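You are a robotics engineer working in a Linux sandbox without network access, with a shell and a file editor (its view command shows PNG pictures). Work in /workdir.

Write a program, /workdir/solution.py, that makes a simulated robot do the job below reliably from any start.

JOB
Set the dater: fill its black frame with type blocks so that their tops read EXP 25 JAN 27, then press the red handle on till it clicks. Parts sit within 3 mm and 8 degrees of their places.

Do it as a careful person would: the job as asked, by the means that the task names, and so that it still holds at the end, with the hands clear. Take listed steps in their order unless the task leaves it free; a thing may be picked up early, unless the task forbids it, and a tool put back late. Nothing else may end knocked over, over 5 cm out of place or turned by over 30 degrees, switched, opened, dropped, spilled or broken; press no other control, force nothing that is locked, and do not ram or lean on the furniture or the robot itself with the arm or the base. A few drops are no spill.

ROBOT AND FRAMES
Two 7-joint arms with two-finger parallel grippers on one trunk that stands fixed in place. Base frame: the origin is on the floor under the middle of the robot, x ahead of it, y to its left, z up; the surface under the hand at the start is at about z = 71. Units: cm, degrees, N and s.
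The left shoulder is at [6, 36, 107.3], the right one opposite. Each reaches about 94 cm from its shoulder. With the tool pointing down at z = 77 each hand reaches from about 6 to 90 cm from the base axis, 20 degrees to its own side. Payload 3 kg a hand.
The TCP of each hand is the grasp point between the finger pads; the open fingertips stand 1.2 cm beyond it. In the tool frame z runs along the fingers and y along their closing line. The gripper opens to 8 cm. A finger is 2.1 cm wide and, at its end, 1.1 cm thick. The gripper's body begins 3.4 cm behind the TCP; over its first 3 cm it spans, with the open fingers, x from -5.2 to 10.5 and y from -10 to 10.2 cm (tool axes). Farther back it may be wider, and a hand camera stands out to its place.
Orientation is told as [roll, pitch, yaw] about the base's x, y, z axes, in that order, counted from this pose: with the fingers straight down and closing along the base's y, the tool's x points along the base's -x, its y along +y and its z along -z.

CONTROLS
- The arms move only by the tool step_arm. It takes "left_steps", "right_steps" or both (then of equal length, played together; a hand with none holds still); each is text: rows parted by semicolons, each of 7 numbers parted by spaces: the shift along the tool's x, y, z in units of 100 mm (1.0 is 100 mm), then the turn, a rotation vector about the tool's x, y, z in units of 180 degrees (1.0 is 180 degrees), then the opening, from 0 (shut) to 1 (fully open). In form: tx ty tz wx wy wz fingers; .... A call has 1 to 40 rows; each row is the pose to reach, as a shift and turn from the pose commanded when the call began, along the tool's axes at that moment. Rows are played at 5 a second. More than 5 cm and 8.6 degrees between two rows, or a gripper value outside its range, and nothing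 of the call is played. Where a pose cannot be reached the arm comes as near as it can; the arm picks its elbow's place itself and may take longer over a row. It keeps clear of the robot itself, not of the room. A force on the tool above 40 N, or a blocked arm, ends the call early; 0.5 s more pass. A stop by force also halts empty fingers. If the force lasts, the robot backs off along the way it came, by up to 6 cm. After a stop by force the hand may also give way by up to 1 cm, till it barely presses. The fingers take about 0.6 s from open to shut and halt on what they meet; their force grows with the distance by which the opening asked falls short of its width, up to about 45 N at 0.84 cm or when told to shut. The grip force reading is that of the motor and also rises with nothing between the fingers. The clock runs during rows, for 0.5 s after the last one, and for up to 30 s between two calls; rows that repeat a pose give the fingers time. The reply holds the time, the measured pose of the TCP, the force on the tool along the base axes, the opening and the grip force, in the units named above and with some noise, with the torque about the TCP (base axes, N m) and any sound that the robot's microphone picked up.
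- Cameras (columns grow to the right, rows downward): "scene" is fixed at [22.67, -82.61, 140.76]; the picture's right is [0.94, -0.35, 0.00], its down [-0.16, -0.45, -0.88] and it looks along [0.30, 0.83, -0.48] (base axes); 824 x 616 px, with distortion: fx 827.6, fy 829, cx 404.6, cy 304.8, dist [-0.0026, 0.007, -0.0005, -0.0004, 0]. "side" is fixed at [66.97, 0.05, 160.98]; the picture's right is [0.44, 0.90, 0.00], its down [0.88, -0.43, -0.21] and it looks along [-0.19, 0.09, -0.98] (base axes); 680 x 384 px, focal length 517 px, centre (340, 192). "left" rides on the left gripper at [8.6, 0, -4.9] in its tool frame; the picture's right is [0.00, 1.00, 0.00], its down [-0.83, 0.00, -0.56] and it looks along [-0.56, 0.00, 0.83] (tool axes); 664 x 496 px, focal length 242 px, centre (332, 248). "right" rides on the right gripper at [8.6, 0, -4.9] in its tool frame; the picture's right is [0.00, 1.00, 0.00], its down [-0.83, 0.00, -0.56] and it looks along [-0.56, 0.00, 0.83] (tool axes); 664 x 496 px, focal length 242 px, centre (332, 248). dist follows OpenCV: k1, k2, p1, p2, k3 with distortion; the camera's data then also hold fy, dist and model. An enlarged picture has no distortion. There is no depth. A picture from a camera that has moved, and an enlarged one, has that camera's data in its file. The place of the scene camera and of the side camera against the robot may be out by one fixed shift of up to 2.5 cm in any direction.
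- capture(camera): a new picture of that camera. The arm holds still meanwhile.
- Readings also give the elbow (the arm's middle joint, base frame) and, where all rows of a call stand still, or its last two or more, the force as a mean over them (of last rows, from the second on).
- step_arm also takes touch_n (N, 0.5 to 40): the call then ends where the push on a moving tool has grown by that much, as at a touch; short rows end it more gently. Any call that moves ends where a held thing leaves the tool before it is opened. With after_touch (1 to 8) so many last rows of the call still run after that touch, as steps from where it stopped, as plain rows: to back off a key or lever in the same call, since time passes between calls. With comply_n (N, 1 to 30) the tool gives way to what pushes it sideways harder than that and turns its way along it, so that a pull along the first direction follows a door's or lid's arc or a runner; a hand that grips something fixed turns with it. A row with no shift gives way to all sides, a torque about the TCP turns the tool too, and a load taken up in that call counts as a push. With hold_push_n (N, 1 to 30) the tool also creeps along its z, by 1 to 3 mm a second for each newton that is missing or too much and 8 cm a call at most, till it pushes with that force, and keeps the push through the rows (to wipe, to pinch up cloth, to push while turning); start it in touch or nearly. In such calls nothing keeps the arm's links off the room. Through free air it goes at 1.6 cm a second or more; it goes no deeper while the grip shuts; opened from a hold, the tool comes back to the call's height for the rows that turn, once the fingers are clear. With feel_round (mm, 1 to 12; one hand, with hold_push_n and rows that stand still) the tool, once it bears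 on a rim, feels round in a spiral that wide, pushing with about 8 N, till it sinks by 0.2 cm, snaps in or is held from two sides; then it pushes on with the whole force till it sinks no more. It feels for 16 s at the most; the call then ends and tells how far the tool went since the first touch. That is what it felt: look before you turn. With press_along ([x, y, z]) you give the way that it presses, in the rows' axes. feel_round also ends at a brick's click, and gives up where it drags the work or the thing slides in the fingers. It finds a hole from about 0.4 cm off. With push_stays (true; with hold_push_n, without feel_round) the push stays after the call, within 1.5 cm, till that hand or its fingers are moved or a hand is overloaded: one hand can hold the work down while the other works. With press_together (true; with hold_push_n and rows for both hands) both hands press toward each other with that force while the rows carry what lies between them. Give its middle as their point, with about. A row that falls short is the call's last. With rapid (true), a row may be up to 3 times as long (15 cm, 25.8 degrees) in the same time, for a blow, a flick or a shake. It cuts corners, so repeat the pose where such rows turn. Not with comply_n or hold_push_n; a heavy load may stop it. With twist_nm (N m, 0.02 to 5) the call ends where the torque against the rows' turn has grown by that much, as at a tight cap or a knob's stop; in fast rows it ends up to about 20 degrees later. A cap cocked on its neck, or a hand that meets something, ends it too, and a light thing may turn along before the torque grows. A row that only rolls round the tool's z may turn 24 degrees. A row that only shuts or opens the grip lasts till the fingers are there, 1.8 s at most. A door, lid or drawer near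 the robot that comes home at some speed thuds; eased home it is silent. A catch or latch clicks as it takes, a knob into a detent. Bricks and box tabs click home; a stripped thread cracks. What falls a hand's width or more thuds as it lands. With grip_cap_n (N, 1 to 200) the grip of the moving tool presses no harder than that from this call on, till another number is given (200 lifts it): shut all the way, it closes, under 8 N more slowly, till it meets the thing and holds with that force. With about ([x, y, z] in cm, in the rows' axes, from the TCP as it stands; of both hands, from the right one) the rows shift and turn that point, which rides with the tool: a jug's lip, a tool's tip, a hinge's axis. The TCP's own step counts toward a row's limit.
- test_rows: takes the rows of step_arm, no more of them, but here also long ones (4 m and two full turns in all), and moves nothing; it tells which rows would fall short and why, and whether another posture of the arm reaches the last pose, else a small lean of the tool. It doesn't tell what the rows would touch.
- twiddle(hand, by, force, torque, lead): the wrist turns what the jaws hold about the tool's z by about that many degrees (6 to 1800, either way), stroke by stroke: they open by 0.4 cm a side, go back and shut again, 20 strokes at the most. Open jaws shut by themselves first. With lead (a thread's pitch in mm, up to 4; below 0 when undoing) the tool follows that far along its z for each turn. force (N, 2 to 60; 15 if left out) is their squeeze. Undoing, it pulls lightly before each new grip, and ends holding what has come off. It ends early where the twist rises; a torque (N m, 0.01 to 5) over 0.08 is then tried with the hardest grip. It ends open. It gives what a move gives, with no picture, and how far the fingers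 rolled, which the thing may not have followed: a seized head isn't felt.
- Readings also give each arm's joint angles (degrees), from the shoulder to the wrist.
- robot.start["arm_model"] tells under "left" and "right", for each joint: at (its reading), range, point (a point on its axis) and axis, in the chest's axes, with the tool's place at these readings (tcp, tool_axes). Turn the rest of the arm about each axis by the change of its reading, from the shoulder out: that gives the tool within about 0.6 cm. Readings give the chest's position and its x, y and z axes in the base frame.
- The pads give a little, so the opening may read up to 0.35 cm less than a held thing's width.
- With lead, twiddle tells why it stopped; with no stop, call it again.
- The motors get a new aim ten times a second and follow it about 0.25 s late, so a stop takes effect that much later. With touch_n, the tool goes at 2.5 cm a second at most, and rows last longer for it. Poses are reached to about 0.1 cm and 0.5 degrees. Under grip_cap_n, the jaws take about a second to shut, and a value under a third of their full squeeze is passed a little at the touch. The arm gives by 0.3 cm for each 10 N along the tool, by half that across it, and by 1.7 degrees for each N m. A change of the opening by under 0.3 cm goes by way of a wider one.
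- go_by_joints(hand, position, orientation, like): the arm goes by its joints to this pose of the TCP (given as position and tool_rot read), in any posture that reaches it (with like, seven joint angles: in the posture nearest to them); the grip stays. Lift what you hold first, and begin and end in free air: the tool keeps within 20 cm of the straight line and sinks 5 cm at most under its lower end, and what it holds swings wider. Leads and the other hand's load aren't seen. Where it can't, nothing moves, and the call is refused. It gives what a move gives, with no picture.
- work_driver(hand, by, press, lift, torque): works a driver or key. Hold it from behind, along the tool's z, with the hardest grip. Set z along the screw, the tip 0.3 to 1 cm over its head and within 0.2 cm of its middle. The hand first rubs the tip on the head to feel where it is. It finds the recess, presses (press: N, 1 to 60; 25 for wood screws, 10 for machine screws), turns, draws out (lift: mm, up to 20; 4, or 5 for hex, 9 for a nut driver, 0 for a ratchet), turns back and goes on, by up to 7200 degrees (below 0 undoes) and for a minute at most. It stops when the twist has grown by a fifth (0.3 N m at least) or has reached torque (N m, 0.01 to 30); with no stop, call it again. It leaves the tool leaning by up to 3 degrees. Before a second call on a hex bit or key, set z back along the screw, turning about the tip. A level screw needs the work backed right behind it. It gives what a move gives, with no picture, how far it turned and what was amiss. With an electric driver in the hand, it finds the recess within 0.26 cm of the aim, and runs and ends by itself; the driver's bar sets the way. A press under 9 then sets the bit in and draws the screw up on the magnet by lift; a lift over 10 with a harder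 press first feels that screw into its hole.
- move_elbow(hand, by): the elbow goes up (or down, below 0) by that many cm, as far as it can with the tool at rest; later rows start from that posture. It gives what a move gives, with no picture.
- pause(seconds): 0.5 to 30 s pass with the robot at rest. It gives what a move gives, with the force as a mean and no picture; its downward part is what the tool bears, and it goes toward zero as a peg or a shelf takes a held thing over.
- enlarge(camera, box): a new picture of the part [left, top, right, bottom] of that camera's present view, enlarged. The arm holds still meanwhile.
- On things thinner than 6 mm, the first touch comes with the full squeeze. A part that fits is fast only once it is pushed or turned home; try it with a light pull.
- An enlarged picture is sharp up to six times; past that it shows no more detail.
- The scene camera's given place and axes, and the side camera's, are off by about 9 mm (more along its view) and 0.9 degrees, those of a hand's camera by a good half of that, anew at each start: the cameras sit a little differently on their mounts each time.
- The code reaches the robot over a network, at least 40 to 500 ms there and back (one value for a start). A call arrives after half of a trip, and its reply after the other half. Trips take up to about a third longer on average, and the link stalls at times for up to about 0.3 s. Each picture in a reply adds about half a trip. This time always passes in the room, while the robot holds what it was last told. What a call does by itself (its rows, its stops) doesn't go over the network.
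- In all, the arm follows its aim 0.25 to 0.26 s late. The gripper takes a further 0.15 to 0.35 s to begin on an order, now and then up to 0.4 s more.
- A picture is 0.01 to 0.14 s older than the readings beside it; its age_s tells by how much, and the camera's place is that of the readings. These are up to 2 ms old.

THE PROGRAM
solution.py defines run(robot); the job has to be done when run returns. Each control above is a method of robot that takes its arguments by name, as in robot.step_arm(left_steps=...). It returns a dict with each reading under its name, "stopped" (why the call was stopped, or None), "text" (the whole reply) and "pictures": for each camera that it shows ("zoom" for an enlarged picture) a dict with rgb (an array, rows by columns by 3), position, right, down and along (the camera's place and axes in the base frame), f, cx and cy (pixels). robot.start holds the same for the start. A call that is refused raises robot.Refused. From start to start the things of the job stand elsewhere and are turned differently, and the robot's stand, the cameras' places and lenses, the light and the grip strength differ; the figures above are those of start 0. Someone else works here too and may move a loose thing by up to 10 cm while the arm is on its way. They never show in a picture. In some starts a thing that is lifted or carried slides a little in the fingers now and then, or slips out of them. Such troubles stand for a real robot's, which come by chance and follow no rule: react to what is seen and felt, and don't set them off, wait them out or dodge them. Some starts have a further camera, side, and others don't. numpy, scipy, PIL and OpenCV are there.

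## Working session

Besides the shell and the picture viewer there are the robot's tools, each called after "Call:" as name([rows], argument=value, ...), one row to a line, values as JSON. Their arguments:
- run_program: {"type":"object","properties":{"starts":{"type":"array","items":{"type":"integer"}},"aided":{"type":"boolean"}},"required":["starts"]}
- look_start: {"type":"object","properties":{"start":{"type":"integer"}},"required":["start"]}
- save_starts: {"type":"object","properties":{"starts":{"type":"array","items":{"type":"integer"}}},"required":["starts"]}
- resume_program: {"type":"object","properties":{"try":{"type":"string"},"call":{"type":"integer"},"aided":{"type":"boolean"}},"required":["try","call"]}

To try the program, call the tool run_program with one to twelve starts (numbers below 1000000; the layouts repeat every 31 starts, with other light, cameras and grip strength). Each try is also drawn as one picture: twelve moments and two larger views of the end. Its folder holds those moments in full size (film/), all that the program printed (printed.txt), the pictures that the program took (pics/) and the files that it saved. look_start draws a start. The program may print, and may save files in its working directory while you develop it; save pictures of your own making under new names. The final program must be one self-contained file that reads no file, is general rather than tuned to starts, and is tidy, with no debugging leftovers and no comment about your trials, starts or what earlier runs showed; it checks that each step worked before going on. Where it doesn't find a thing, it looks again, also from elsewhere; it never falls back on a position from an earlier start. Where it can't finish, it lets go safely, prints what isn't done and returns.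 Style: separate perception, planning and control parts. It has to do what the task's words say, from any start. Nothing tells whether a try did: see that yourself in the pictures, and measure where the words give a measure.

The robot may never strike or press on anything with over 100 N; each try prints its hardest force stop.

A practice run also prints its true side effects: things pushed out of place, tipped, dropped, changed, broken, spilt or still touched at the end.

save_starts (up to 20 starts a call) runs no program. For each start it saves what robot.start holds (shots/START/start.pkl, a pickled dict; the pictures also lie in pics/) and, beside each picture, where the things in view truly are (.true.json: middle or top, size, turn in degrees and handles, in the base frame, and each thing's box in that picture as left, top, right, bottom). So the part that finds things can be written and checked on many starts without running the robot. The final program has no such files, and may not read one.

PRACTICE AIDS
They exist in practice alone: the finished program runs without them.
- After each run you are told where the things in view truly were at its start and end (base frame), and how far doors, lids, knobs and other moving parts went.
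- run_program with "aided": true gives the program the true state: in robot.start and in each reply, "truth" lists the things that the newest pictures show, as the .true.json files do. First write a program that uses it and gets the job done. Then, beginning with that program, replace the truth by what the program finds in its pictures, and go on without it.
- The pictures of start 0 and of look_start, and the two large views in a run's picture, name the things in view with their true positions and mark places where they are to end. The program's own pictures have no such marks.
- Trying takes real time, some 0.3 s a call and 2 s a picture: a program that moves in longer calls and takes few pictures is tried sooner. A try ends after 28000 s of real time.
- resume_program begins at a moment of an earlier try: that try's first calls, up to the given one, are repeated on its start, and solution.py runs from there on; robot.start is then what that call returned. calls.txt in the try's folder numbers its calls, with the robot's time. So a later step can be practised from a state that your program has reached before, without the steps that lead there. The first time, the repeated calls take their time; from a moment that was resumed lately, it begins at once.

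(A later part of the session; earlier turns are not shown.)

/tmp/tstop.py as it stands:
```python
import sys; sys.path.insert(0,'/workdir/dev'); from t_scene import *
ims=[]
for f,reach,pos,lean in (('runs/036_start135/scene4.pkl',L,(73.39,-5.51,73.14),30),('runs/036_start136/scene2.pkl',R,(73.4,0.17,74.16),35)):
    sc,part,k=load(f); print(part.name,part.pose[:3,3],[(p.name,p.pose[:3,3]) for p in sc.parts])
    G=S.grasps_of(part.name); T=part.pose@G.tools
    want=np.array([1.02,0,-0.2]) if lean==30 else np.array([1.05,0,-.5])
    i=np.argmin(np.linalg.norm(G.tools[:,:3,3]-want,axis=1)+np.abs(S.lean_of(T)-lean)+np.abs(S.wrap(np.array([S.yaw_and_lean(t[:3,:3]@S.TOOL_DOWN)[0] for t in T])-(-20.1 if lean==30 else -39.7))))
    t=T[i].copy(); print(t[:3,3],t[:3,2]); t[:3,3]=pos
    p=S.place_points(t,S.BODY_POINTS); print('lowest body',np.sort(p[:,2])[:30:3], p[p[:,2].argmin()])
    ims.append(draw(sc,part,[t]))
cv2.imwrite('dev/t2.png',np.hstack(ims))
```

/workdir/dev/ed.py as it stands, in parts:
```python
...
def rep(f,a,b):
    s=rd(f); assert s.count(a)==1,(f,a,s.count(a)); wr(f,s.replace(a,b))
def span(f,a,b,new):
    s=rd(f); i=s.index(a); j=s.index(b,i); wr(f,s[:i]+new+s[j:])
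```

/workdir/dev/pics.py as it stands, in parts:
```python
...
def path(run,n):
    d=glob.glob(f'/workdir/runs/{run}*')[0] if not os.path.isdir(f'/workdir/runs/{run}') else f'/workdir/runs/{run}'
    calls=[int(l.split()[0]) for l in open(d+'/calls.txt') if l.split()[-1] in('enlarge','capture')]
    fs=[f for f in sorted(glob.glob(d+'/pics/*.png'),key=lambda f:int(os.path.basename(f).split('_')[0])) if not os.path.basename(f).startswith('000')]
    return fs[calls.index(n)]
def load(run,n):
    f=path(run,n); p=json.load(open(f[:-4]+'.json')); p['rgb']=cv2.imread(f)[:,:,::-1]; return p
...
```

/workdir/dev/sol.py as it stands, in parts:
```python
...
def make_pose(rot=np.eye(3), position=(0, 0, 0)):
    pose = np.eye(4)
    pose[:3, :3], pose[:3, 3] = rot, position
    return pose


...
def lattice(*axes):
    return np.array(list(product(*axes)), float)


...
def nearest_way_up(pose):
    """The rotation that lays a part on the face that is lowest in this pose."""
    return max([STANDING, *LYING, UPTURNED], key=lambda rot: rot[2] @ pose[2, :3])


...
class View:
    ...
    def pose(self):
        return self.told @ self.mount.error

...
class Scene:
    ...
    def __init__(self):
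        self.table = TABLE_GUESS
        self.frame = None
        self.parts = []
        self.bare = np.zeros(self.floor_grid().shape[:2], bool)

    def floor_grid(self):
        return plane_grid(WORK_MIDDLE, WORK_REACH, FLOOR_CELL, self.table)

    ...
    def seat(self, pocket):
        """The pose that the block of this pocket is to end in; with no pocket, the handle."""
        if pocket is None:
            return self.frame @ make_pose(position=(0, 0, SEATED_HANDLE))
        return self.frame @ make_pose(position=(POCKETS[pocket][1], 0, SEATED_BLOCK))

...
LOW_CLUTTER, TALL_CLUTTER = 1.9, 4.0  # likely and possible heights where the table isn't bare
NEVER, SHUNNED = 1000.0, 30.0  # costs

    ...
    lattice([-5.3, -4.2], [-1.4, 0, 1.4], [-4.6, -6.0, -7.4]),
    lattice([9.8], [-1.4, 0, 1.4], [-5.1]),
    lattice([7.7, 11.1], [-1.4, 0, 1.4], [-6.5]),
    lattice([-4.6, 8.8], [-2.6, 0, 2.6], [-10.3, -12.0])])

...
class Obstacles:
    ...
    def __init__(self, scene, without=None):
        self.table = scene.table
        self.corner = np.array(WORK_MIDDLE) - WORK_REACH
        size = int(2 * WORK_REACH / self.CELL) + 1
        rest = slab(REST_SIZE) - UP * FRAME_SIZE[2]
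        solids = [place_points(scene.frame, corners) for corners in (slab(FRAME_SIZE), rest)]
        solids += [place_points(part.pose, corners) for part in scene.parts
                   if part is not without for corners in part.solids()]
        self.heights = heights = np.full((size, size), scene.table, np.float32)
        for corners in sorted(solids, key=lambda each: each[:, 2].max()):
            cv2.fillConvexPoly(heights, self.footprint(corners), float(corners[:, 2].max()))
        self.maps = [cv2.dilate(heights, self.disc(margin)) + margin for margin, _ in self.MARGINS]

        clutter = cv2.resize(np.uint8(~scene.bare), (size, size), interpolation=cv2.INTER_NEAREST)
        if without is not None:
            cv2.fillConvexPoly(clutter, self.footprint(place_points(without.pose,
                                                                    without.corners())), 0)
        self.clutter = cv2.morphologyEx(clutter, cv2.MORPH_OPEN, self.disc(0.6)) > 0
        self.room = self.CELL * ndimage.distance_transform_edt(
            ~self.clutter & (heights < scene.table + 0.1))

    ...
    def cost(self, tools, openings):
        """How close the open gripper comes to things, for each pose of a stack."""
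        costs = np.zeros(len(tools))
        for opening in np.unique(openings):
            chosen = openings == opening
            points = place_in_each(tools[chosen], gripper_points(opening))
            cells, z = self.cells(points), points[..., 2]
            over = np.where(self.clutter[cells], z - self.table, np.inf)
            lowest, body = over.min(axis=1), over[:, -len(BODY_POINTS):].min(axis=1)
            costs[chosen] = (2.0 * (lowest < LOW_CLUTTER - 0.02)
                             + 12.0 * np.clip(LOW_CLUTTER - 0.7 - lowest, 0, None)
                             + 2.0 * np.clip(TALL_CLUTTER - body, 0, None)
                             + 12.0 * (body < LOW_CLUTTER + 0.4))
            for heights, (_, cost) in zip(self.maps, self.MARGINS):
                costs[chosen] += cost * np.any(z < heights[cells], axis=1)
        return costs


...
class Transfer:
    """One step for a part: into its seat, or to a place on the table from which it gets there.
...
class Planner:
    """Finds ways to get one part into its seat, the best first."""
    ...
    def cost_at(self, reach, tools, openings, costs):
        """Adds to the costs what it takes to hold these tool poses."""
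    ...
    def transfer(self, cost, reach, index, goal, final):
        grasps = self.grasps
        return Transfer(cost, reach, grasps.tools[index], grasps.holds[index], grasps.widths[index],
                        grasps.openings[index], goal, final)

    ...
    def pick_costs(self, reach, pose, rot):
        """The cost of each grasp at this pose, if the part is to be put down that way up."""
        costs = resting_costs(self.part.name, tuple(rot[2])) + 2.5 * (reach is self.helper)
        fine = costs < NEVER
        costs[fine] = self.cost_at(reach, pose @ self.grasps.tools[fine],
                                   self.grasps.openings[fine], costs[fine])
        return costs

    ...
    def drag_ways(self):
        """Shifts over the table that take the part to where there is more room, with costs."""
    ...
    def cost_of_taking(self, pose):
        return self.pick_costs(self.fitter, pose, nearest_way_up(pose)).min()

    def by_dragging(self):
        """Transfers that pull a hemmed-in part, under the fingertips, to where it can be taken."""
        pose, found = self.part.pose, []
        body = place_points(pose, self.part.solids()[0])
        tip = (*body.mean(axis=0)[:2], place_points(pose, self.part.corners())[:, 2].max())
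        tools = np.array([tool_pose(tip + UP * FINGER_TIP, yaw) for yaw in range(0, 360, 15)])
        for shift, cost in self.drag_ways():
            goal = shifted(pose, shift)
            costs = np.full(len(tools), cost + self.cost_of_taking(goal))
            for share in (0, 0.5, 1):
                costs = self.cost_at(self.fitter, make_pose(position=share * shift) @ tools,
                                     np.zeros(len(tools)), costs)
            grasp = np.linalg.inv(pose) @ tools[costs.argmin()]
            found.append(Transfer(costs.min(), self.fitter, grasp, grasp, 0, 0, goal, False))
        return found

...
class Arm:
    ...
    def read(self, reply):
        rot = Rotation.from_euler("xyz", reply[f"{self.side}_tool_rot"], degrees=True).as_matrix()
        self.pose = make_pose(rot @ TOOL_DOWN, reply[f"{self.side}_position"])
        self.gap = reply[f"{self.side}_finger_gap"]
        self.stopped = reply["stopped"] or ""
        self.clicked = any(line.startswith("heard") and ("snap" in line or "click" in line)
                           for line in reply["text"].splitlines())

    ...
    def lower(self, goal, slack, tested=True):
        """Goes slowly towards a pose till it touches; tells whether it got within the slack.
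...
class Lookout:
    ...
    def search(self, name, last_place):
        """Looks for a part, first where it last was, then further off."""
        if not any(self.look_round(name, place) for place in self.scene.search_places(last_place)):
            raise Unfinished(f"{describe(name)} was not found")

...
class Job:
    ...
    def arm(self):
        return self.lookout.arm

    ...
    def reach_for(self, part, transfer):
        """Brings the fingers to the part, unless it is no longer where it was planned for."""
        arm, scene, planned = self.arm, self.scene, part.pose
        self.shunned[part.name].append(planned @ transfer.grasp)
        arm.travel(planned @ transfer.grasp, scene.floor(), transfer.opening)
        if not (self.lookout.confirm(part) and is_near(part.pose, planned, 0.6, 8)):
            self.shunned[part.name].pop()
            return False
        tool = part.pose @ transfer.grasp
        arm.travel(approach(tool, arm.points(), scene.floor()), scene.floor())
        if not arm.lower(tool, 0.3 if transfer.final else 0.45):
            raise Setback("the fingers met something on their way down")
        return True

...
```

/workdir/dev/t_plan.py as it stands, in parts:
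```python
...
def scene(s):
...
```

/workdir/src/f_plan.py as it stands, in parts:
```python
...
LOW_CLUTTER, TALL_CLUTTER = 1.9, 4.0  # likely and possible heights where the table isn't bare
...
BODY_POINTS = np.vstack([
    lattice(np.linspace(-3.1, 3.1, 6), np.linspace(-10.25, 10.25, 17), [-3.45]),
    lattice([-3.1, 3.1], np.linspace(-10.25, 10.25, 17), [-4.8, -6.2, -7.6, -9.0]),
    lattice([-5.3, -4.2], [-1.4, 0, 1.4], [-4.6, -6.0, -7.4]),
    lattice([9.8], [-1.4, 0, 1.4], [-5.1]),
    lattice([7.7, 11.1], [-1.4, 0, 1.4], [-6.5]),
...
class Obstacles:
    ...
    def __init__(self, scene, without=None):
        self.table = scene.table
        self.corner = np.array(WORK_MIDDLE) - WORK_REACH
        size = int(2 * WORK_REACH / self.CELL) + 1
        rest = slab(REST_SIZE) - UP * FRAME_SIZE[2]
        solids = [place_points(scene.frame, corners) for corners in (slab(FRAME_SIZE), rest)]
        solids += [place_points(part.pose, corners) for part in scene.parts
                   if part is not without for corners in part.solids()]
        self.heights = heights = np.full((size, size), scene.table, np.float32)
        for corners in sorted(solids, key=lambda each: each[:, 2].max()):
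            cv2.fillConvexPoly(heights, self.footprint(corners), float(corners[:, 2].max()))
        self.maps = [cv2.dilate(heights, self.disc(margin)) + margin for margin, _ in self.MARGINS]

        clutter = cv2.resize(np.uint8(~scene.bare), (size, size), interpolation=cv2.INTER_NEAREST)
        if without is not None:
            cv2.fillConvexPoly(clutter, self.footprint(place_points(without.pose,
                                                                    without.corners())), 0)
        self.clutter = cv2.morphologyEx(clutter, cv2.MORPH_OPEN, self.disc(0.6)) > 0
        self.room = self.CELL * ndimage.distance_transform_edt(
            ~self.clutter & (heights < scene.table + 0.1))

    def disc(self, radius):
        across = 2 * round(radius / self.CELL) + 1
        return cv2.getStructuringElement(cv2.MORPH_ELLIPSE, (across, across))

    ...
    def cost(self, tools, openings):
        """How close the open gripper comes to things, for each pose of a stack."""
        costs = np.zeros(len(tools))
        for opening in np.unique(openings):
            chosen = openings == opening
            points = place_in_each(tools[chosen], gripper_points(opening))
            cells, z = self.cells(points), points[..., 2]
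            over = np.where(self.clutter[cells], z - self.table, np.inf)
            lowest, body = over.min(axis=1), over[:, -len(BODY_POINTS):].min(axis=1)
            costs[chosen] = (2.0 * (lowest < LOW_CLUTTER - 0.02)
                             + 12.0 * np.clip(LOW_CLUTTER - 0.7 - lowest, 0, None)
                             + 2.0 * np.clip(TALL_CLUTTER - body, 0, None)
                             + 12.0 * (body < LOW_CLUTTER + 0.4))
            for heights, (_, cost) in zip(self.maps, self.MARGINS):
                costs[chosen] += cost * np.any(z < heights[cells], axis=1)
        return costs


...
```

View /workdir/dev/t2.png

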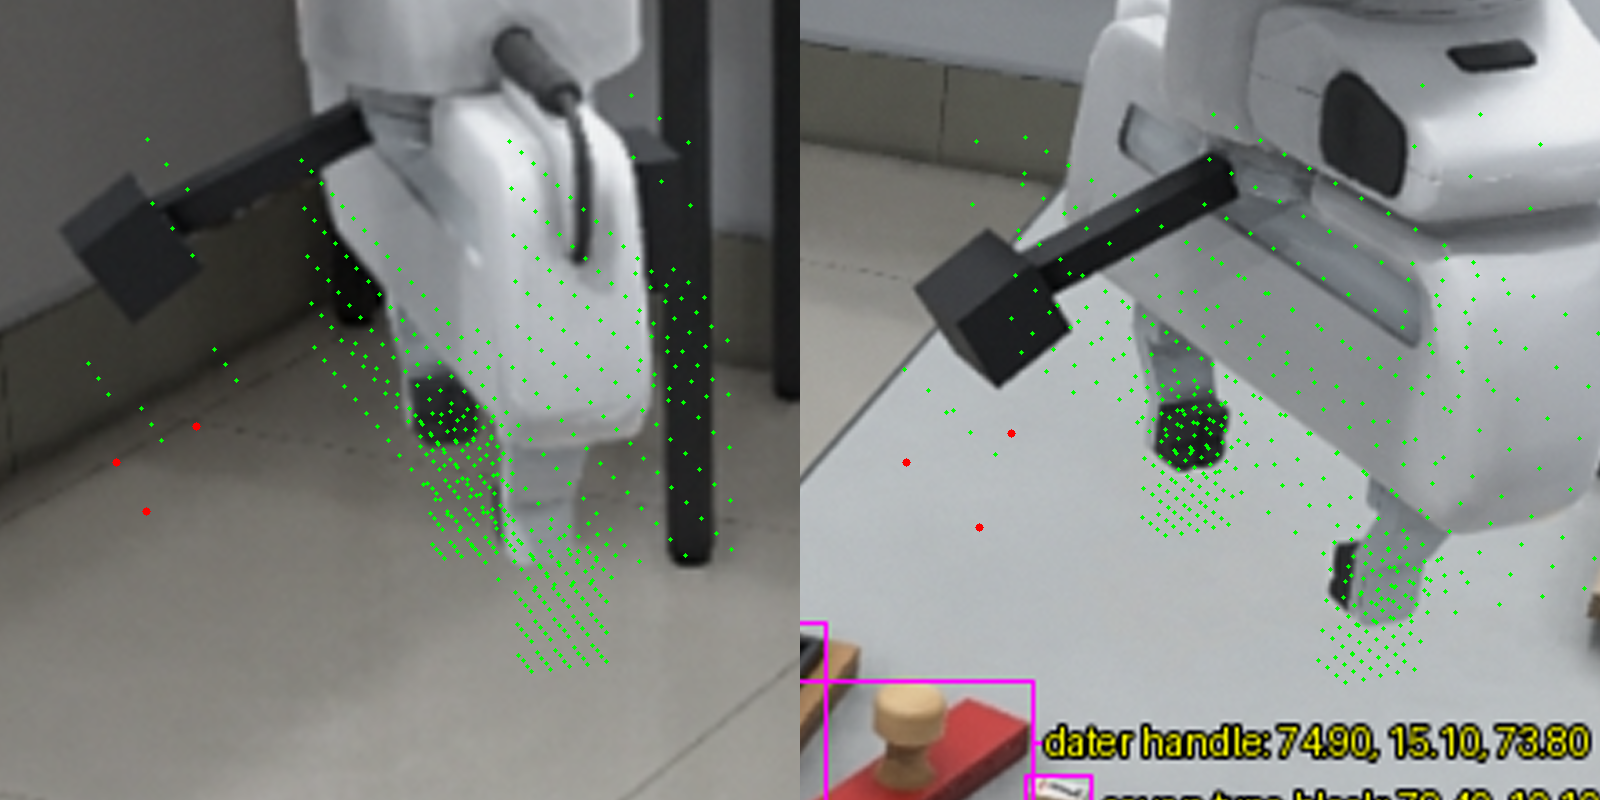

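```bash
cd /workdir; export OMP_NUM_THREADS=1 OPENBLAS_NUM_THREADS=1; python3 /tmp/tstop.py > /dev/null; python3 - <<'E'
import cv2,numpy as np
a=cv2.imread('/workdir/dev/t2.png'); b=cv2.imread('/workdir/runs/036_start135/film/08_512s.png') if False else None
import glob
f=sorted(glob.glob('/workdir/runs/036_start135/film/*'))[-1]; g='/workdir/runs/036_start136/film/06_296s.png'
r=np.hstack([cv2.resize(cv2.imread(x),(650,488)) for x in (f,g)])
cv2.imwrite('/workdir/dev/t2.png',np.vstack([a,r]))
E
```

```text
(no output)
```

View /workdir/dev/t2.png

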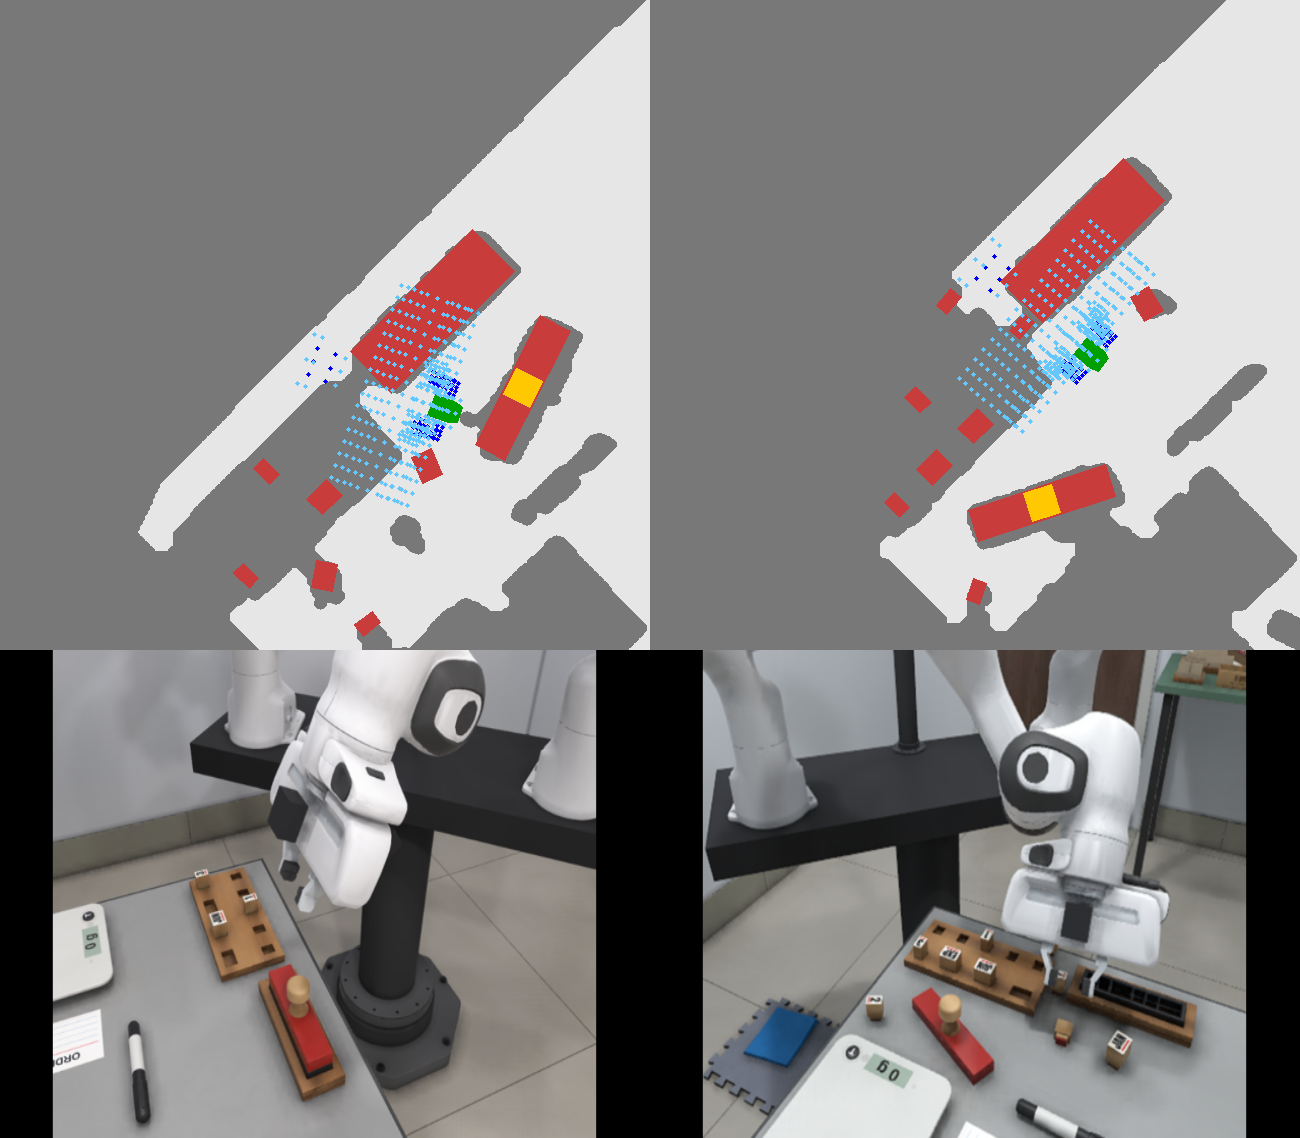

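```bash
cd /workdir; cp -r src dev/src_L; cat dev/ed.py; cat > /tmp/e1.py <<'E'
import sys; sys.path.insert(0,'/workdir/dev'); from ed import *
rep('f_plan',"""    lattice([9.8], [-1.4, 0, 1.4], [-5.1]),
    lattice([7.7, 11.1], [-1.4, 0, 1.4], [-6.5]),
""","""    lattice([10.5], [-2.1, -0.7, 0.7, 2.1], [-3.45]),
    lattice([8.6], [-2.1, -0.7, 0.7, 2.1], [-4.7]),
    lattice([6.7, 11.6], [-2.1, -0.7, 0.7, 2.1], [-6.0]),
""")
rep('f_plan',"""        self.table = scene.table
        self.corner""","""        self.table, self.bumps = scene.table, scene.bumps
        self.corner""")
rep('f_plan',"""            costs[chosen] = (2.0 * (lowest < LOW_CLUTTER - 0.02)
""","""            bumped = sum(np.linalg.norm((tools[chosen, :3, 3] - place)[:, :2], axis=1) < 2.5
                         for place in self.bumps)
            costs[chosen] = ((2.0 + SHUNNED * bumped) * (lowest < LOW_CLUTTER - 0.02)
""")
rep('f_plan',"""        return self.pick_costs(self.fitter, pose, nearest_way_up(pose)).min()
""","""        return min(self.pick_costs(reach, pose, nearest_way_up(pose)).min()
                   for reach in (self.fitter, self.helper))
""")
rep('f_plan',"""            costs = np.full(len(tools), cost + self.cost_of_taking(goal))
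            for share in (0, 0.5, 1):
                costs = self.cost_at(self.fitter, make_pose(position=share * shift) @ tools,
                                     np.zeros(len(tools)), costs)
            grasp = np.linalg.inv(pose) @ tools[costs.argmin()]
            found.append(Transfer(costs.min(), self.fitter, grasp, grasp, 0, 0, goal, False))
""","""            cost += self.cost_of_taking(goal)
            for reach in (self.fitter, self.helper):
                costs = np.full(len(tools), cost + HAND_CHANGE * (reach is self.helper))
                for share in (0, 0.5, 1):
                    costs = self.cost_at(reach, make_pose(position=share * shift) @ tools,
                                         np.zeros(len(tools)), costs)
                grasp = np.linalg.inv(pose) @ tools[costs.argmin()]
                found.append(Transfer(costs.min(), reach, grasp, grasp, 0, 0, goal, False))
""")
rep('f_plan',"""tuple(rot[2])) + 2.5 * (reach is self.helper)""","""tuple(rot[2])) + HAND_CHANGE * (reach is self.helper)""")
rep('f_plan',"""NEVER, SHUNNED = 1000.0, 30.0  # costs""","""NEVER, SHUNNED, HAND_CHANGE = 1000.0, 30.0, 2.5  # costs""")
rep('e_scene',"""        self.bare = np.zeros(self.floor_grid().shape[:2], bool)
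""","""        self.bare = np.zeros(self.floor_grid().shape[:2], bool)
        self.bumps = []  # places where the open fingers came down on something
""")
rep('i_job',"""        if not arm.lower(tool, 0.3 if transfer.final else 0.45):
""","""        if not arm.lower(tool, 0.3 if transfer.final else 0.45):
            scene.bumps.append(arm.pose[:3, 3])
""")
E
python3 /tmp/e1.py; awk 'length>100' src/*.py; cat /tmp/tl2.py; cat dev/t_plan.py; cat dev/t_up.py
```

```text
def sub(f,a,b,n=1):
    f='/workdir/src/'+f; s=open(f).read(); assert a in s,(f,a); open(f,'w').write(s.replace(a,b,n))
def between(f,a,b,new):
    f='/workdir/src/'+f; s=open(f).read(); i=s.index(a); j=s.index(b,i+1) if b else len(s); open(f,'w').write(s[:i]+new+s[j:])
def rd(f): return open('/workdir/src/'+f).read()
def wr(f,s): open('/workdir/src/'+f,'w').write(s)
def rep(f,a,b):
    s=rd(f); assert s.count(a)==1,(f,a,s.count(a)); wr(f,s.replace(a,b))
def span(f,a,b,new):
    s=rd(f); i=s.index(a); j=s.index(b,i); wr(f,s[:i]+new+s[j:])
import sys,glob; sys.path.insert(0,'/workdir/dev'); from t_up import *
for f in sys.argv[1:]:
    sc,b,k=load(f'runs/{f}.pkl'); print(f,b.name,b.pose[:3,3],end=' '); seq(sc,b,k)
import sys,pickle,time; sys.path.insert(0,'/workdir/dev'); import build; S=build.module(); import numpy as np, cv2, layouts
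np.set_printoptions(precision=1,suppress=True)
N={'exp':'EXP','two':'2','five':'5','jan':'JAN','seven':'7','one':'1','jun':'JUN','three':'3'}
L=S.Reach(np.array([6,36,107.3]),-45); R=S.Reach(np.array([6,-36,107.3]),45)
def scene(s):
    th=layouts.things(s); sc=S.Scene(); g=sc.floor_grid()
    f=[t for t in th if t['name']=='dater frame']; sc.frame=S.level_pose([*(f[0]['centre'][:2] if f else (62.6,21.6)),73.5],-135)
    d=np.array(sc.frame[:2,3])-[69.6,21.6]; q=g[...,:2]-d
    def rect(c,size,yaw): return (np.abs((q-c)@S.turn(S.UP*yaw)[:2,:2])<np.array(size)/2).all(-1)
    e=(q-[41.8,1.0])@S.turn(S.UP*45)[:2,:2]; sc.bare=(e[...,0]>0)&(e[...,1]<0)
    for c,size,yaw in (((75,-19.8),(17.5,22.5),-135),((83.8,-8.1),(13,8),-47),((83.2,5.6),(13,2.2),45),((55.3,3.0),(22,11.5),45)): sc.bare&=~rect(c,size,yaw)
    for t in th:
        if 'block' in t['name']: sc.parts.append(S.Part(N[t['name'].split()[0]],S.level_pose(np.array(t['centre'])+[0,0,1.5],t['yaw'])))
        if t['name']=='dater handle': sc.parts.append(S.Part(S.HANDLE,S.level_pose([*t["centre"][:2],72.6],t["yaw"])))
    return sc
def say(p,part): return '%s%s%s %.1f/%d'%(part.name,'' if p.final else '*','' if p.reach is L else 'R',p.cost,S.lean_of(part.pose@p.grasp))
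if __name__=='__main__':
  for s in map(int,sys.argv[1:]):
    sc=scene(s); out=[]; t0=time.time()
    for k in (1,2,4,5,0,3,None):
        c=[b for b in sc.parts if b.name==(S.HANDLE if k is None else S.POCKETS[k][0]) and not getattr(b,"seated",0)]
        if not c: continue
        b=c[0]
        for it in range(3):
            P=S.Planner(sc,b,sc.seat(k),L,R).transfers()
            if not P: out.append('%s NONE %s'%(b.name,b.pose[:2,3])); b.seated=True; break
            out.append(say(P[0],b)); b.pose=P[0].goal
            if P[0].final: b.seated=True; break
    print(s,'%.0fs'%(time.time()-t0),' | '.join(out))
import sys; sys.path.insert(0,'/workdir/dev'); from t_scene import *; import pics
def seq(sc,b,k):
    out=[]; t0=time.time()
    for it in range(6):
        P=S.Planner(sc,b,sc.seat(k),L,R).transfers()
        if not P: out.append('NONE'); break
        p=P[0]; out.append('%s%.1f l%d>%d t%d w%.1f %s'%('' if p.reach is L else 'R',p.cost,S.lean_of(b.pose@p.grasp),S.lean_of(p.goal@p.hold),round(S.tilt_of(p.goal)),p.width,p.goal[:2,3])); b.pose=S.laid_flat(b,p.goal,sc.table)
        if p.final: break
    print('%.0fs'%(time.time()-t0),' | '.join(out),flush=True)
if __name__=='__main__':
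    for run,c in (('025_start32',(66,69,72,75,80)),):
        m=pics.mount(S,run); sc,b,k=load(f'runs/{run}/scene1.pkl'); b.pose=S.hidden_blocks([S.View(pics.load(run,a),m) for a in c],'2',71)[0]; seq(sc,b,k)
    for f,xy in (('43/scene4',(73,1)),('43/scene4',(80,8)),('34/scene1',(69.5,6.5)),('37/scene1',(53.2,15.6)),('40/scene1',(65.2,9.1))):
      for yaw in (30,100):
        sc,b,k=load(f'runs/022_start{f}.pkl'); b.pose=S.level_pose((*xy,sc.table),yaw)@S.make_pose(S.UPTURNED); print(f,end=' '); seq(sc,b,k)Traceback (most recent call last):
  File "/tmp/e1.py", line 2, in <module>
    rep('f_plan',"""    lattice([9.8], [-1.4, 0, 1.4], [-5.1]),
    ~~~^^^^^^^^^^^^^^^^^^^^^^^^^^^^^^^^^^^^^^^^^^^^^^^^^^^^^^^^
        lattice([7.7, 11.1], [-1.4, 0, 1.4], [-6.5]),
        ^^^^^^^^^^^^^^^^^^^^^^^^^^^^^^^^^^^^^^^^^^^^^
    ...<2 lines>...
        lattice([6.7, 11.6], [-2.1, -0.7, 0.7, 2.1], [-6.0]),
        ^^^^^^^^^^^^^^^^^^^^^^^^^^^^^^^^^^^^^^^^^^^^^^^^^^^^^
    """)
    ^^^^
  File "/workdir/dev/ed.py", line 8, in rep
    s=rd(f); assert s.count(a)==1,(f,a,s.count(a)); wr(f,s.replace(a,b))
  File "/workdir/dev/ed.py", line 5, in rd
    def rd(f): return open('/workdir/src/'+f).read()
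                      ~~~~^^^^^^^^^^^^^^^^^^^
FileNotFoundError: [Errno 2] No such file or directory: '/workdir/src/f_plan'
```

```bash
cd /workdir; export OMP_NUM_THREADS=1 OPENBLAS_NUM_THREADS=1; nproc; (for s in "0 1 2 3 4" "5 6 7 8 9" "10 11 12 13 14" "15 16 17 18 19"; do python3 dev/t_plan.py $s > "/tmp/plan_old_${s// /_}.txt" 2>&1 & done; wait); sed -i "s/rep('\([a-z]_[a-z]*\)',/rep('\1.py',/" /tmp/e1.py; python3 /tmp/e1.py; awk 'length>100' src/*.py; (for s in "0 1 2 3 4" "5 6 7 8 9" "10 11 12 13 14" "15 16 17 18 19"; do python3 dev/t_plan.py $s > "/tmp/plan_new_${s// /_}.txt" 2>&1 & done; wait); cat /tmp/plan_old_* | sort -n > /tmp/po; cat /tmp/plan_new_* | sort -n > /tmp/pn; diff <(cut -d' ' -f1,3- /tmp/po) <(cut -d' ' -f1,3- /tmp/pn)
```

```text
1
2c2
< 1 2 2.2/0 | 5 2.7/0 | 2 0.5/0 | 7 3.4/0 | EXP* 9.7/9 | EXP 0.0/0 | JAN* 11.0/20 | JAN 0.0/0 | handle 1.8/4
---
> 1 2 2.2/0 | 5 2.7/0 | 2 0.5/0 | 7 3.4/0 | EXP* 9.7/9 | EXP 0.0/0 | JAN* 11.2/20 | JAN 0.0/0 | handle 1.8/4
11,12c11,12
< 10 2*R 13.3/0 | 2 0.8/0 | 5* 14.1/25 | 5 2.2/0 | 2 10.4/19 | 7 3.4/0 | EXP 0.6/0 | JAN 4.0/0 | handle 7.5/30
< 11 2 0.0/0 | 5*R 14.2/0 | 5 1.9/0 | 2 1.5/0 | 7*R 14.4/0 | 7 1.7/0 | EXP* 12.9/20 | EXP 0.5/0 | JAN* 12.3/20 | JAN 0.5/0 | handle 6.3/25
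---
> 10 2*R 13.3/0 | 2 0.8/0 | 5* 14.1/25 | 5 2.2/0 | 2 10.4/19 | 7 3.4/0 | EXP 0.6/0 | JAN 4.0/0 | handle 8.3/30
> 11 2 0.0/0 | 5*R 14.2/0 | 5 1.9/0 | 2 1.5/0 | 7*R 14.4/0 | 7 1.7/0 | EXP* 12.9/20 | EXP 0.5/0 | JAN* 12.3/20 | JAN 0.5/0 | handle 8.3/25
```

```bash
cd /workdir; export OMP_NUM_THREADS=1 OPENBLAS_NUM_THREADS=1; cat > /tmp/tl3.py <<'E'
import sys,glob; sys.path.insert(0,'/workdir/dev'); from t_up import *
for f in sys.argv[1:]:
    for bump in (0,1):
        sc,b,k=load(f'runs/{f}.pkl'); print(f,b.name,b.pose[:3,3],end=' ')
        if bump: sc.bumps.append(b.pose[:3,3]-1.2*b.pose[:3,2])
        seq(sc,b,k)
E
timeout 560 python3 /tmp/tl3.py 036_start134/scene1 036_start135/scene1 036_start135/scene4 036_start136/scene2 036_start127/scene1
```

```text
036_start134/scene1 2 [ 75.6 -16.5  71.6] 79s R53.1 l9>9 t90 w2.2 [ 64. -16.] | 1.9 l0>0 t90 w0.0 [ 65.4 -14.6] | 1.8 l0>0 t90 w0.0 [ 64.4 -16.3] | 2.0 l0>0 t90 w0.0 [ 65.4 -14.6] | 1.8 l0>0 t90 w0.0 [ 64.4 -16.3] | 2.0 l0>0 t90 w0.0 [ 65.4 -14.6]
036_start134/scene1 2 [ 75.6 -16.5  71.6] 76s R83.1 l9>9 t90 w2.2 [ 64. -16.] | 1.9 l0>0 t90 w0.0 [ 65.4 -14.6] | 1.8 l0>0 t90 w0.0 [ 64.4 -16.3] | 2.0 l0>0 t90 w0.0 [ 65.4 -14.6] | 1.8 l0>0 t90 w0.0 [ 64.4 -16.3] | 2.0 l0>0 t90 w0.0 [ 65.4 -14.6]
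036_start135/scene1 2 [66.8 -6.6 71.6] 36s 51.6 l0>0 t90 w2.2 [80.5 15.5] | 2.1 l0>0 t90 w0.0 [80.  13.6] | 2.2 l0>0 t90 w0.0 [81.  15.3] | 2.0 l0>0 t90 w0.0 [79.6 13.9] | 2.2 l0>0 t90 w0.0 [81.  15.3] | 2.0 l0>0 t90 w0.0 [79.6 13.9]
036_start135/scene1 2 [66.8 -6.6 71.6] 36s 81.6 l0>0 t90 w2.2 [80.5 15.5] | 2.1 l0>0 t90 w0.0 [80.  13.6] | 2.2 l0>0 t90 w0.0 [81.  15.3] | 2.0 l0>0 t90 w0.0 [79.6 13.9] | 2.2 l0>0 t90 w0.0 [81.  15.3] | 2.0 l0>0 t90 w0.0 [79.6 13.9]
036_start135/scene4 2 [73.1 -5.4 71.6] 38s R5.4 l0>0 t90 w0.0 [71.2 -6. ] | 8.2 l0>0 t90 w0.0 [71.7 -4. ] | 46.8 l20>19 t90 w2.2 [80.5 15.5] | 2.0 l0>0 t90 w0.0 [79.1 14.1] | 1.9 l0>0 t90 w0.0 [80.5 15.5] | 2.0 l0>0 t90 w0.0 [79.1 14.1]
036_start135/scene4 2 [73.1 -5.4 71.6] 40s R5.4 l0>0 t90 w0.0 [71.2 -6. ] | 8.2 l0>0 t90 w0.0 [71.7 -4. ] | 5.8 l0>0 t90 w0.0 [70.3 -5.4] | 10.0 l0>0 t90 w0.0 [74.9 -0.8] | R9.8 l0>0 t90 w0.0 [76.6 -1.8] | R9.1 l0>0 t90 w0.0 [74.7 -1.3]
036_start136/scene2 2 [73.   0.5 71.6] 45s 1.5 l0>0 t90 w0.0 [73.5  2.4] | 43.1 l0>0 t90 w2.2 [82. 23.] | 1.5 l0>0 t90 w0.0 [82. 25.] | 1.6 l0>0 t90 w0.0 [82. 23.] | 1.5 l0>0 t90 w0.0 [82. 25.] | 1.6 l0>0 t90 w0.0 [82. 23.]
036_start136/scene2 2 [73.   0.5 71.6] 52s 1.5 l0>0 t90 w0.0 [73.5  2.4] | 43.1 l0>0 t90 w2.2 [82. 23.] | 1.5 l0>0 t90 w0.0 [82. 25.] | 1.6 l0>0 t90 w0.0 [82. 23.] | 1.5 l0>0 t90 w0.0 [82. 25.] | 1.6 l0>0 t90 w0.0 [82. 23.]
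036_start127/scene1 2 [71.2 10.6 71.7] 0s NONE
036_start127/scene1 2 [71.2 10.6 71.7] 0s NONE
```

```bash
cd /workdir; python3 - <<'E'
import glob,re
for f in sorted(glob.glob('runs/0[123]*/log.txt')):
    L=open(f).read().split('\n'); plan=None; tilt=None
    for l in L:
        if ' plan ' in l: plan=l
        m=re.search(r'glance#\d+ (\S+) seen \[(\S+) (\S+) (\S+) \| (\S+) t(\S+)\]',l)
        if m: tilt=float(m.group(6)); bz=m.group(4)
        if plan and tilt and tilt>60:
            p=re.search(r'tool \[(\S+) (\S+) (\S+) \| (\S+) l(\S+)\].*goal \[.* t(\S+)\]',plan)
            if not p or float(p.group(6))>10: continue
            m=re.search(r'grip (\S+) gap (\S+) at \[(\S+) (\S+) (\S+) \| (\S+) l(\S+)\]',l)
            if m: print(f[5:18],'OK  ',m.group(1),'bz',bz,'t',tilt,'planned z',p.group(3),'got',m.group(5),'lean',m.group(7),'yaw',m.group(6),'xy',m.group(3),m.group(4))
            if 'met something' in l and 'reach_for' in l: print(f[5:18],'STOP','bz',bz,'t',tilt,'planned z',p.group(3),'got',last,'lean',p.group(5),'yaw',p.group(4))
        m=re.search(r"touch_n': 4.0\} \[(\S+), (\S+), (\S+)\]",l)
        if m: last=m.groups()
E
```

```text
021_start14/l OK   2 bz 71.65 t 90.7 planned z 72.71 got 72.83 lean 30.5 yaw -18.5 xy 63.91 8.51
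021_start17/l OK   5 bz 71.65 t 90.2 planned z 72.83 got 72.79 lean 30.3 yaw 15.1 xy 56.63 4.08
021_start17/l OK   2 bz 71.65 t 90.6 planned z 72.71 got 72.83 lean 35.7 yaw -0.0 xy 72.21 11.10
021_start17/l OK   2 bz 71.65 t 90.3 planned z 72.72 got 72.64 lean 35.3 yaw -159.7 xy 67.87 10.82
021_start3/lo OK   5 bz 71.66 t 90.4 planned z 72.73 got 72.74 lean 35.3 yaw 19.9 xy 70.80 -5.31
021_start6/lo OK   2 bz 71.69 t 90.6 planned z 72.75 got 72.81 lean 35.5 yaw 179.3 xy 64.74 12.31
021_start9/lo OK   2 bz 71.71 t 90.5 planned z 72.69 got 72.71 lean 30.7 yaw 147.8 xy 60.88 -6.29
022_start34/l STOP bz 71.68 t 90.0 planned z 72.73 got ('68.2', '-1.97', '73.99') lean 35.0 yaw 112.2
022_start34/l OK   2 bz 71.68 t 90.0 planned z 72.73 got 72.62 lean 34.9 yaw 79.8 xy 80.64 26.70
022_start37/l OK   2 bz 71.68 t 90.0 planned z 72.71 got 72.78 lean 29.9 yaw -179.8 xy 63.76 12.57
022_start37/l OK   5 bz 74.18 t 89.1 planned z 75.20 got 75.21 lean 29.1 yaw -25.1 xy 60.74 23.13
022_start40/l OK   5 bz 72.83 t 89.9 planned z 73.82 got 73.85 lean 30.0 yaw 79.0 xy 51.62 4.98
022_start40/l OK   5 bz 71.66 t 90.0 planned z 72.68 got 72.71 lean 30.0 yaw -159.7 xy 60.84 -5.42
022_start40/l OK   2 bz 72.06 t 90.0 planned z 73.00 got 72.96 lean 35.2 yaw -109.8 xy 77.45 13.59
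022_start45/l OK   2 bz 73.28 t 90.3 planned z 74.29 got 74.19 lean 35.2 yaw -49.9 xy 56.74 9.79
025_start44/l OK   JAN bz 72.42 t 90.0 planned z 73.05 got 73.23 lean 29.6 yaw 133.4 xy 60.05 -22.18
027_start62/l OK   2 bz 73.83 t 80.2 planned z 74.76 got 74.57 lean 30.2 yaw -30.8 xy 66.13 13.44
027_start65/l OK   2 bz 72.05 t 90.0 planned z 73.00 got 72.97 lean 35.2 yaw 30.4 xy 77.91 26.24
027_start66/l OK   2 bz 72.04 t 90.0 planned z 72.99 got 72.94 lean 34.9 yaw -109.6 xy 75.84 26.77
027_start66/l STOP bz 72.34 t 90.0 planned z 72.97 got ('57.86', '-12.73', '73.24') lean 30.0 yaw 160.9
027_start66/l STOP bz 72.34 t 90.0 planned z 72.95 got ('56.99', '-12.48', '74.36') lean 55.0 yaw -19.4
027_start66/l OK   JAN bz 72.34 t 90.0 planned z 72.97 got 72.99 lean 29.9 yaw 179.6 xy 57.81 -8.52
027_start67/l STOP bz 71.64 t 90.0 planned z 72.66 got ('75.85', '25.31', '72.93') lean 30.0 yaw -114.3
027_start67/l OK   2 bz 71.64 t 90.0 planned z 72.68 got 72.73 lean 34.8 yaw -99.3 xy 77.52 33.85
027_start71/l OK   2 bz 71.60 t 90.0 planned z 72.63 got 72.71 lean 30.0 yaw -27.4 xy 61.46 -0.44
028_start62/l OK   2 bz 71.66 t 90.0 planned z 72.70 got 72.75 lean 34.8 yaw -140.4 xy 67.90 1.54
028_start67/l OK   2 bz 72.07 t 90.0 planned z 73.01 got 73.11 lean 35.0 yaw -80.7 xy 76.18 27.19
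029_start67/l OK   handle bz 72.68 t 90.0 planned z 73.03 got 73.29 lean 29.8 yaw -90.0 xy 76.15 23.40
029_start75/l STOP bz 72.95 t 91.3 planned z 73.17 got ('75.52', '-1.36', '73.99') lean 40.0 yaw -70.0
029_start75/l OK   handle bz 73.16 t 69.5 planned z 75.06 got 74.71 lean 19.1 yaw 1.1 xy 72.31 16.91
035_start128/ OK   5 bz 71.64 t 90.0 planned z 72.67 got 72.72 lean 29.8 yaw -120.0 xy 65.38 -2.67
035_start128/ OK   2 bz 72.12 t 90.0 planned z 73.06 got 73.03 lean 34.9 yaw -112.0 xy 78.56 29.41
035_start129/ OK   2 bz 72.18 t 90.0 planned z 73.12 got 73.15 lean 34.8 yaw -109.7 xy 66.81 9.04
035_start130/ OK   7 bz 71.99 t 90.0 planned z 72.91 got 72.89 lean 30.1 yaw -169.8 xy 63.78 9.53
035_start132/ OK   5 bz 71.72 t 90.0 planned z 72.74 got 72.72 lean 30.0 yaw -16.0 xy 87.23 40.39
035_start134/ OK   5 bz 71.67 t 90.0 planned z 72.69 got 72.85 lean 30.2 yaw -40.0 xy 76.14 3.38
036_start127/ OK   5 bz 72.07 t 90.0 planned z 73.02 got 73.04 lean 34.9 yaw -70.0 xy 71.73 -7.40
036_start129/ OK   2 bz 71.78 t 90.0 planned z 72.82 got 72.84 lean 35.1 yaw -99.9 xy 78.91 29.70
036_start135/ STOP bz 71.60 t 90.0 planned z 72.62 got ('73.41', '-5.51', '73.11') lean 30.0 yaw -20.1
036_start135/ OK   2 bz 71.60 t 90.0 planned z 72.62 got 72.57 lean 30.2 yaw 20.3 xy 85.16 15.53
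036_start136/ STOP bz 71.61 t 90.0 planned z 72.66 got ('73.28', '0.15', '74.13') lean 35.0 yaw -39.7
036_start136/ OK   2 bz 71.61 t 90.0 planned z 72.64 got 72.99 lean 30.2 yaw -19.9 xy 73.34 1.94
```

```bash
cd /workdir; export OMP_NUM_THREADS=1 OPENBLAS_NUM_THREADS=1; cat > /tmp/e2.py <<'E'
import sys; sys.path.insert(0,'/workdir/dev'); from ed import *
rep('f_plan.py',"""    lattice([10.5], [-2.1, -0.7, 0.7, 2.1], [-3.45]),
    lattice([8.6], [-2.1, -0.7, 0.7, 2.1], [-4.7]),
    lattice([6.7, 11.6], [-2.1, -0.7, 0.7, 2.1], [-6.0]),
""","""    lattice([9.8], [-1.4, 0, 1.4], [-5.1]),
    lattice([7.7, 11.1], [-1.4, 0, 1.4], [-6.5]),
""")
rep('f_plan.py',"""        self.maps = [cv2.dilate(heights, self.disc(margin)) + margin for margin, _ in self.MARGINS]
""","""        self.maps = [cv2.dilate(heights, self.disc(margin)) + margin for margin, _ in self.MARGINS]
        self.body_map = cv2.dilate(heights, self.disc(0.9)) + 0.1
""")
span('f_plan.py',"""            lowest, body = over.min(axis=1)""","""            for heights, (_, cost) in""","""            lowest, lowest_body = over.min(axis=1), over[:, body].min(axis=1)
            bumps = sum(np.linalg.norm((tools[chosen, :3, 3] - place)[:, :2], axis=1) < 2.5
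                        for place in self.bumps)
            costs[chosen] = ((2.0 + SHUNNED * bumps) * (lowest < LOW_CLUTTER - 0.02)
                             + 12.0 * np.clip(LOW_CLUTTER - 0.7 - lowest, 0, None)
                             + 2.0 * np.clip(TALL_CLUTTER - lowest_body, 0, None)
                             + 12.0 * (lowest_body < LOW_CLUTTER + 0.4)
                             + 10.0 * (z < self.body_map[cells])[:, body].any(axis=1))
""")
rep('f_plan.py',"""        costs = np.zeros(len(tools))
        for opening""","""        costs, body = np.zeros(len(tools)), slice(-len(BODY_POINTS), None)
        for opening""")
E
python3 /tmp/e2.py; awk 'length>100' src/*.py;  timeout 560 python3 /tmp/tl3.py 036_start134/scene1 036_start135/scene1 036_start135/scene4 036_start136/scene2
```

```text
036_start134/scene1 2 [ 75.6 -16.5  71.6] 31s R46.0 l9>10 t90 w2.2 [ 64.  -17.5] | 41.8 l30>59 t0 w2.2 [71.5 -8.5] | 1.0 l0>0 t0 w2.2 [78.6 16.4]
036_start134/scene1 2 [ 75.6 -16.5  71.6] 31s R76.0 l9>10 t90 w2.2 [ 64.  -17.5] | 41.8 l30>59 t0 w2.2 [71.5 -8.5] | 1.0 l0>0 t0 w2.2 [78.6 16.4]
036_start135/scene1 2 [66.8 -6.6 71.6] 25s R48.8 l0>0 t90 w2.2 [ 68.5 -19. ] | R49.7 l30>59 t0 w2.2 [ 68.5 -17.5] | 11.9 l15>15 t0 w2.2 [80.5 15.5] | 0.0 l0>0 t0 w2.2 [70.3  1. ]
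036_start135/scene1 2 [66.8 -6.6 71.6] 25s R78.8 l0>0 t90 w2.2 [ 68.5 -19. ] | R49.7 l30>59 t0 w2.2 [ 68.5 -17.5] | 11.9 l15>15 t0 w2.2 [80.5 15.5] | 0.0 l0>0 t0 w2.2 [70.3  1. ]
036_start135/scene4 2 [73.1 -5.4 71.6] 15s 37.3 l15>14 t90 w2.2 [83.5 11. ] | 41.8 l35>54 t0 w2.2 [85. 11.] | 11.0 l20>20 t0 w1.4 [80.5 15.5] | 0.0 l0>0 t0 w2.2 [70.3  1. ]
036_start135/scene4 2 [73.1 -5.4 71.6] 14s 37.3 l15>14 t90 w2.2 [83.5 11. ] | 41.8 l35>54 t0 w2.2 [85. 11.] | 11.0 l20>20 t0 w1.4 [80.5 15.5] | 0.0 l0>0 t0 w2.2 [70.3  1. ]
036_start136/scene2 2 [73.   0.5 71.6] 21s 32.5 l0>0 t90 w2.2 [73.  2.] | 36.7 l30>59 t0 w2.2 [86.5 18.5] | 10.7 l24>24 t0 w1.4 [82. 23.] | 0.0 l0>0 t0 w2.2 [75.2 12.9]
036_start136/scene2 2 [73.   0.5 71.6] 19s 32.5 l0>0 t90 w2.2 [73.  2.] | 36.7 l30>59 t0 w2.2 [86.5 18.5] | 10.7 l24>24 t0 w1.4 [82. 23.] | 0.0 l0>0 t0 w2.2 [75.2 12.9]
```

```bash
cd /workdir; export OMP_NUM_THREADS=1 OPENBLAS_NUM_THREADS=1; cat > /tmp/tl4.py <<'E'
import sys,glob; sys.path.insert(0,'/workdir/dev'); from t_up import *
for f in sys.argv[1:]:
    for bump in (0,1):
        sc,b,k=load(f'runs/{f}.pkl'); print(f,b.name,b.pose[:3,3])
        if bump: sc.bumps.append(b.pose[:3,3]-1.2*b.pose[:3,2])
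        P=S.Planner(sc,b,sc.seat(k),L,R); print(' taking',P.cost_of_taking(b.pose),'ways',[(w[:2],round(c,1)) for w,c in P.drag_ways()[:4]])
        print('  ',[(round(d.cost,1),d.goal[:2,3]-b.pose[:2,3],round(P.cost_of_taking(d.goal),1)) for d in sorted(P.by_dragging(),key=lambda e:e.cost)[:4]])
E
python3 /tmp/tl4.py 036_start134/scene1 036_start135/scene1 036_start127/scene1 | sed 's/np.float64//g; s/array//g'
```

```text
036_start134/scene1 2 [ 75.6 -16.5  71.6]
 taking 13.057660826837814 ways [(([-1. ,  3.9]), (0.8)), (([-2. ,  3.5]), (0.8)), (([-3.9,  1. ]), (0.8)), (([0., 4.]), (1.0))]
   [((8.2), ([-2. ,  3.5]), (2.9)), ((8.2), ([-3.9,  1. ]), (2.9)), ((8.3), ([-2.3,  8.7]), (2.0)), ((8.3), ([-1.7,  6.3]), (2.5))]
036_start134/scene1 2 [ 75.6 -16.5  71.6]
 taking 43.05766082683782 ways [(([-1. ,  3.9]), (0.8)), (([-2. ,  3.5]), (0.8)), (([-3.9,  1. ]), (0.8)), (([0., 4.]), (1.0))]
   [((38.2), ([-2. ,  3.5]), (2.9)), ((38.2), ([-3.9,  1. ]), (2.9)), ((38.3), ([-2.3,  8.7]), (2.0)), ((38.3), ([-1.7,  6.3]), (2.5))]
036_start135/scene1 2 [66.8 -6.6 71.6]
 taking 11.769018374010695 ways [(([6.5, 0. ]), (2.4)), (([ 3.9, -1. ]), (2.9)), (([4., 0.]), (3.4)), (([ 6.3, -1.7]), (3.4))]
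   [((9.9), ([6.5, 0. ]), (3.0)), ((11.5), ([ 6.3, -1.7]), (3.6)), ((13.1), ([ 3.9, -1. ]), (5.7)), ((14.9), ([4., 0.]), (7.8))]
036_start135/scene1 2 [66.8 -6.6 71.6]
 taking 41.7690183740107 ways [(([6.5, 0. ]), (2.4)), (([ 3.9, -1. ]), (2.9)), (([4., 0.]), (3.4)), (([ 6.3, -1.7]), (3.4))]
   [((39.9), ([6.5, 0. ]), (3.0)), ((41.5), ([ 6.3, -1.7]), (3.6)), ((44.9), ([4., 0.]), (7.8)), ((46.9), ([8.7, 2.3]), (8.7))]
036_start127/scene1 2 [71.2 10.6 71.7]
 taking 1001.0 ways [(([-3.3, -5.6]), (3.4)), (([-2. , -3.5]), (3.7)), (([-1. , -1.7]), (4.4)), (([-1. , -3.9]), (4.7))]
   [((1005.7), ([-1. , -3.9]), (1001.0)), ((1005.9), ([-1.7, -6.3]), (1001.0)), ((1009.1), ([-1. , -3.9]), (1001.0)), ((1009.3), ([-1.7, -6.3]), (1001.0))]
036_start127/scene1 2 [71.2 10.6 71.7]
 taking 1001.0 ways [(([-3.3, -5.6]), (3.4)), (([-2. , -3.5]), (3.7)), (([-1. , -1.7]), (4.4)), (([-1. , -3.9]), (4.7))]
   [((1005.7), ([-1. , -3.9]), (1001.0)), ((1005.9), ([-1.7, -6.3]), (1001.0)), ((1009.1), ([-1. , -3.9]), (1001.0)), ((1009.3), ([-1.7, -6.3]), (1001.0))]
```

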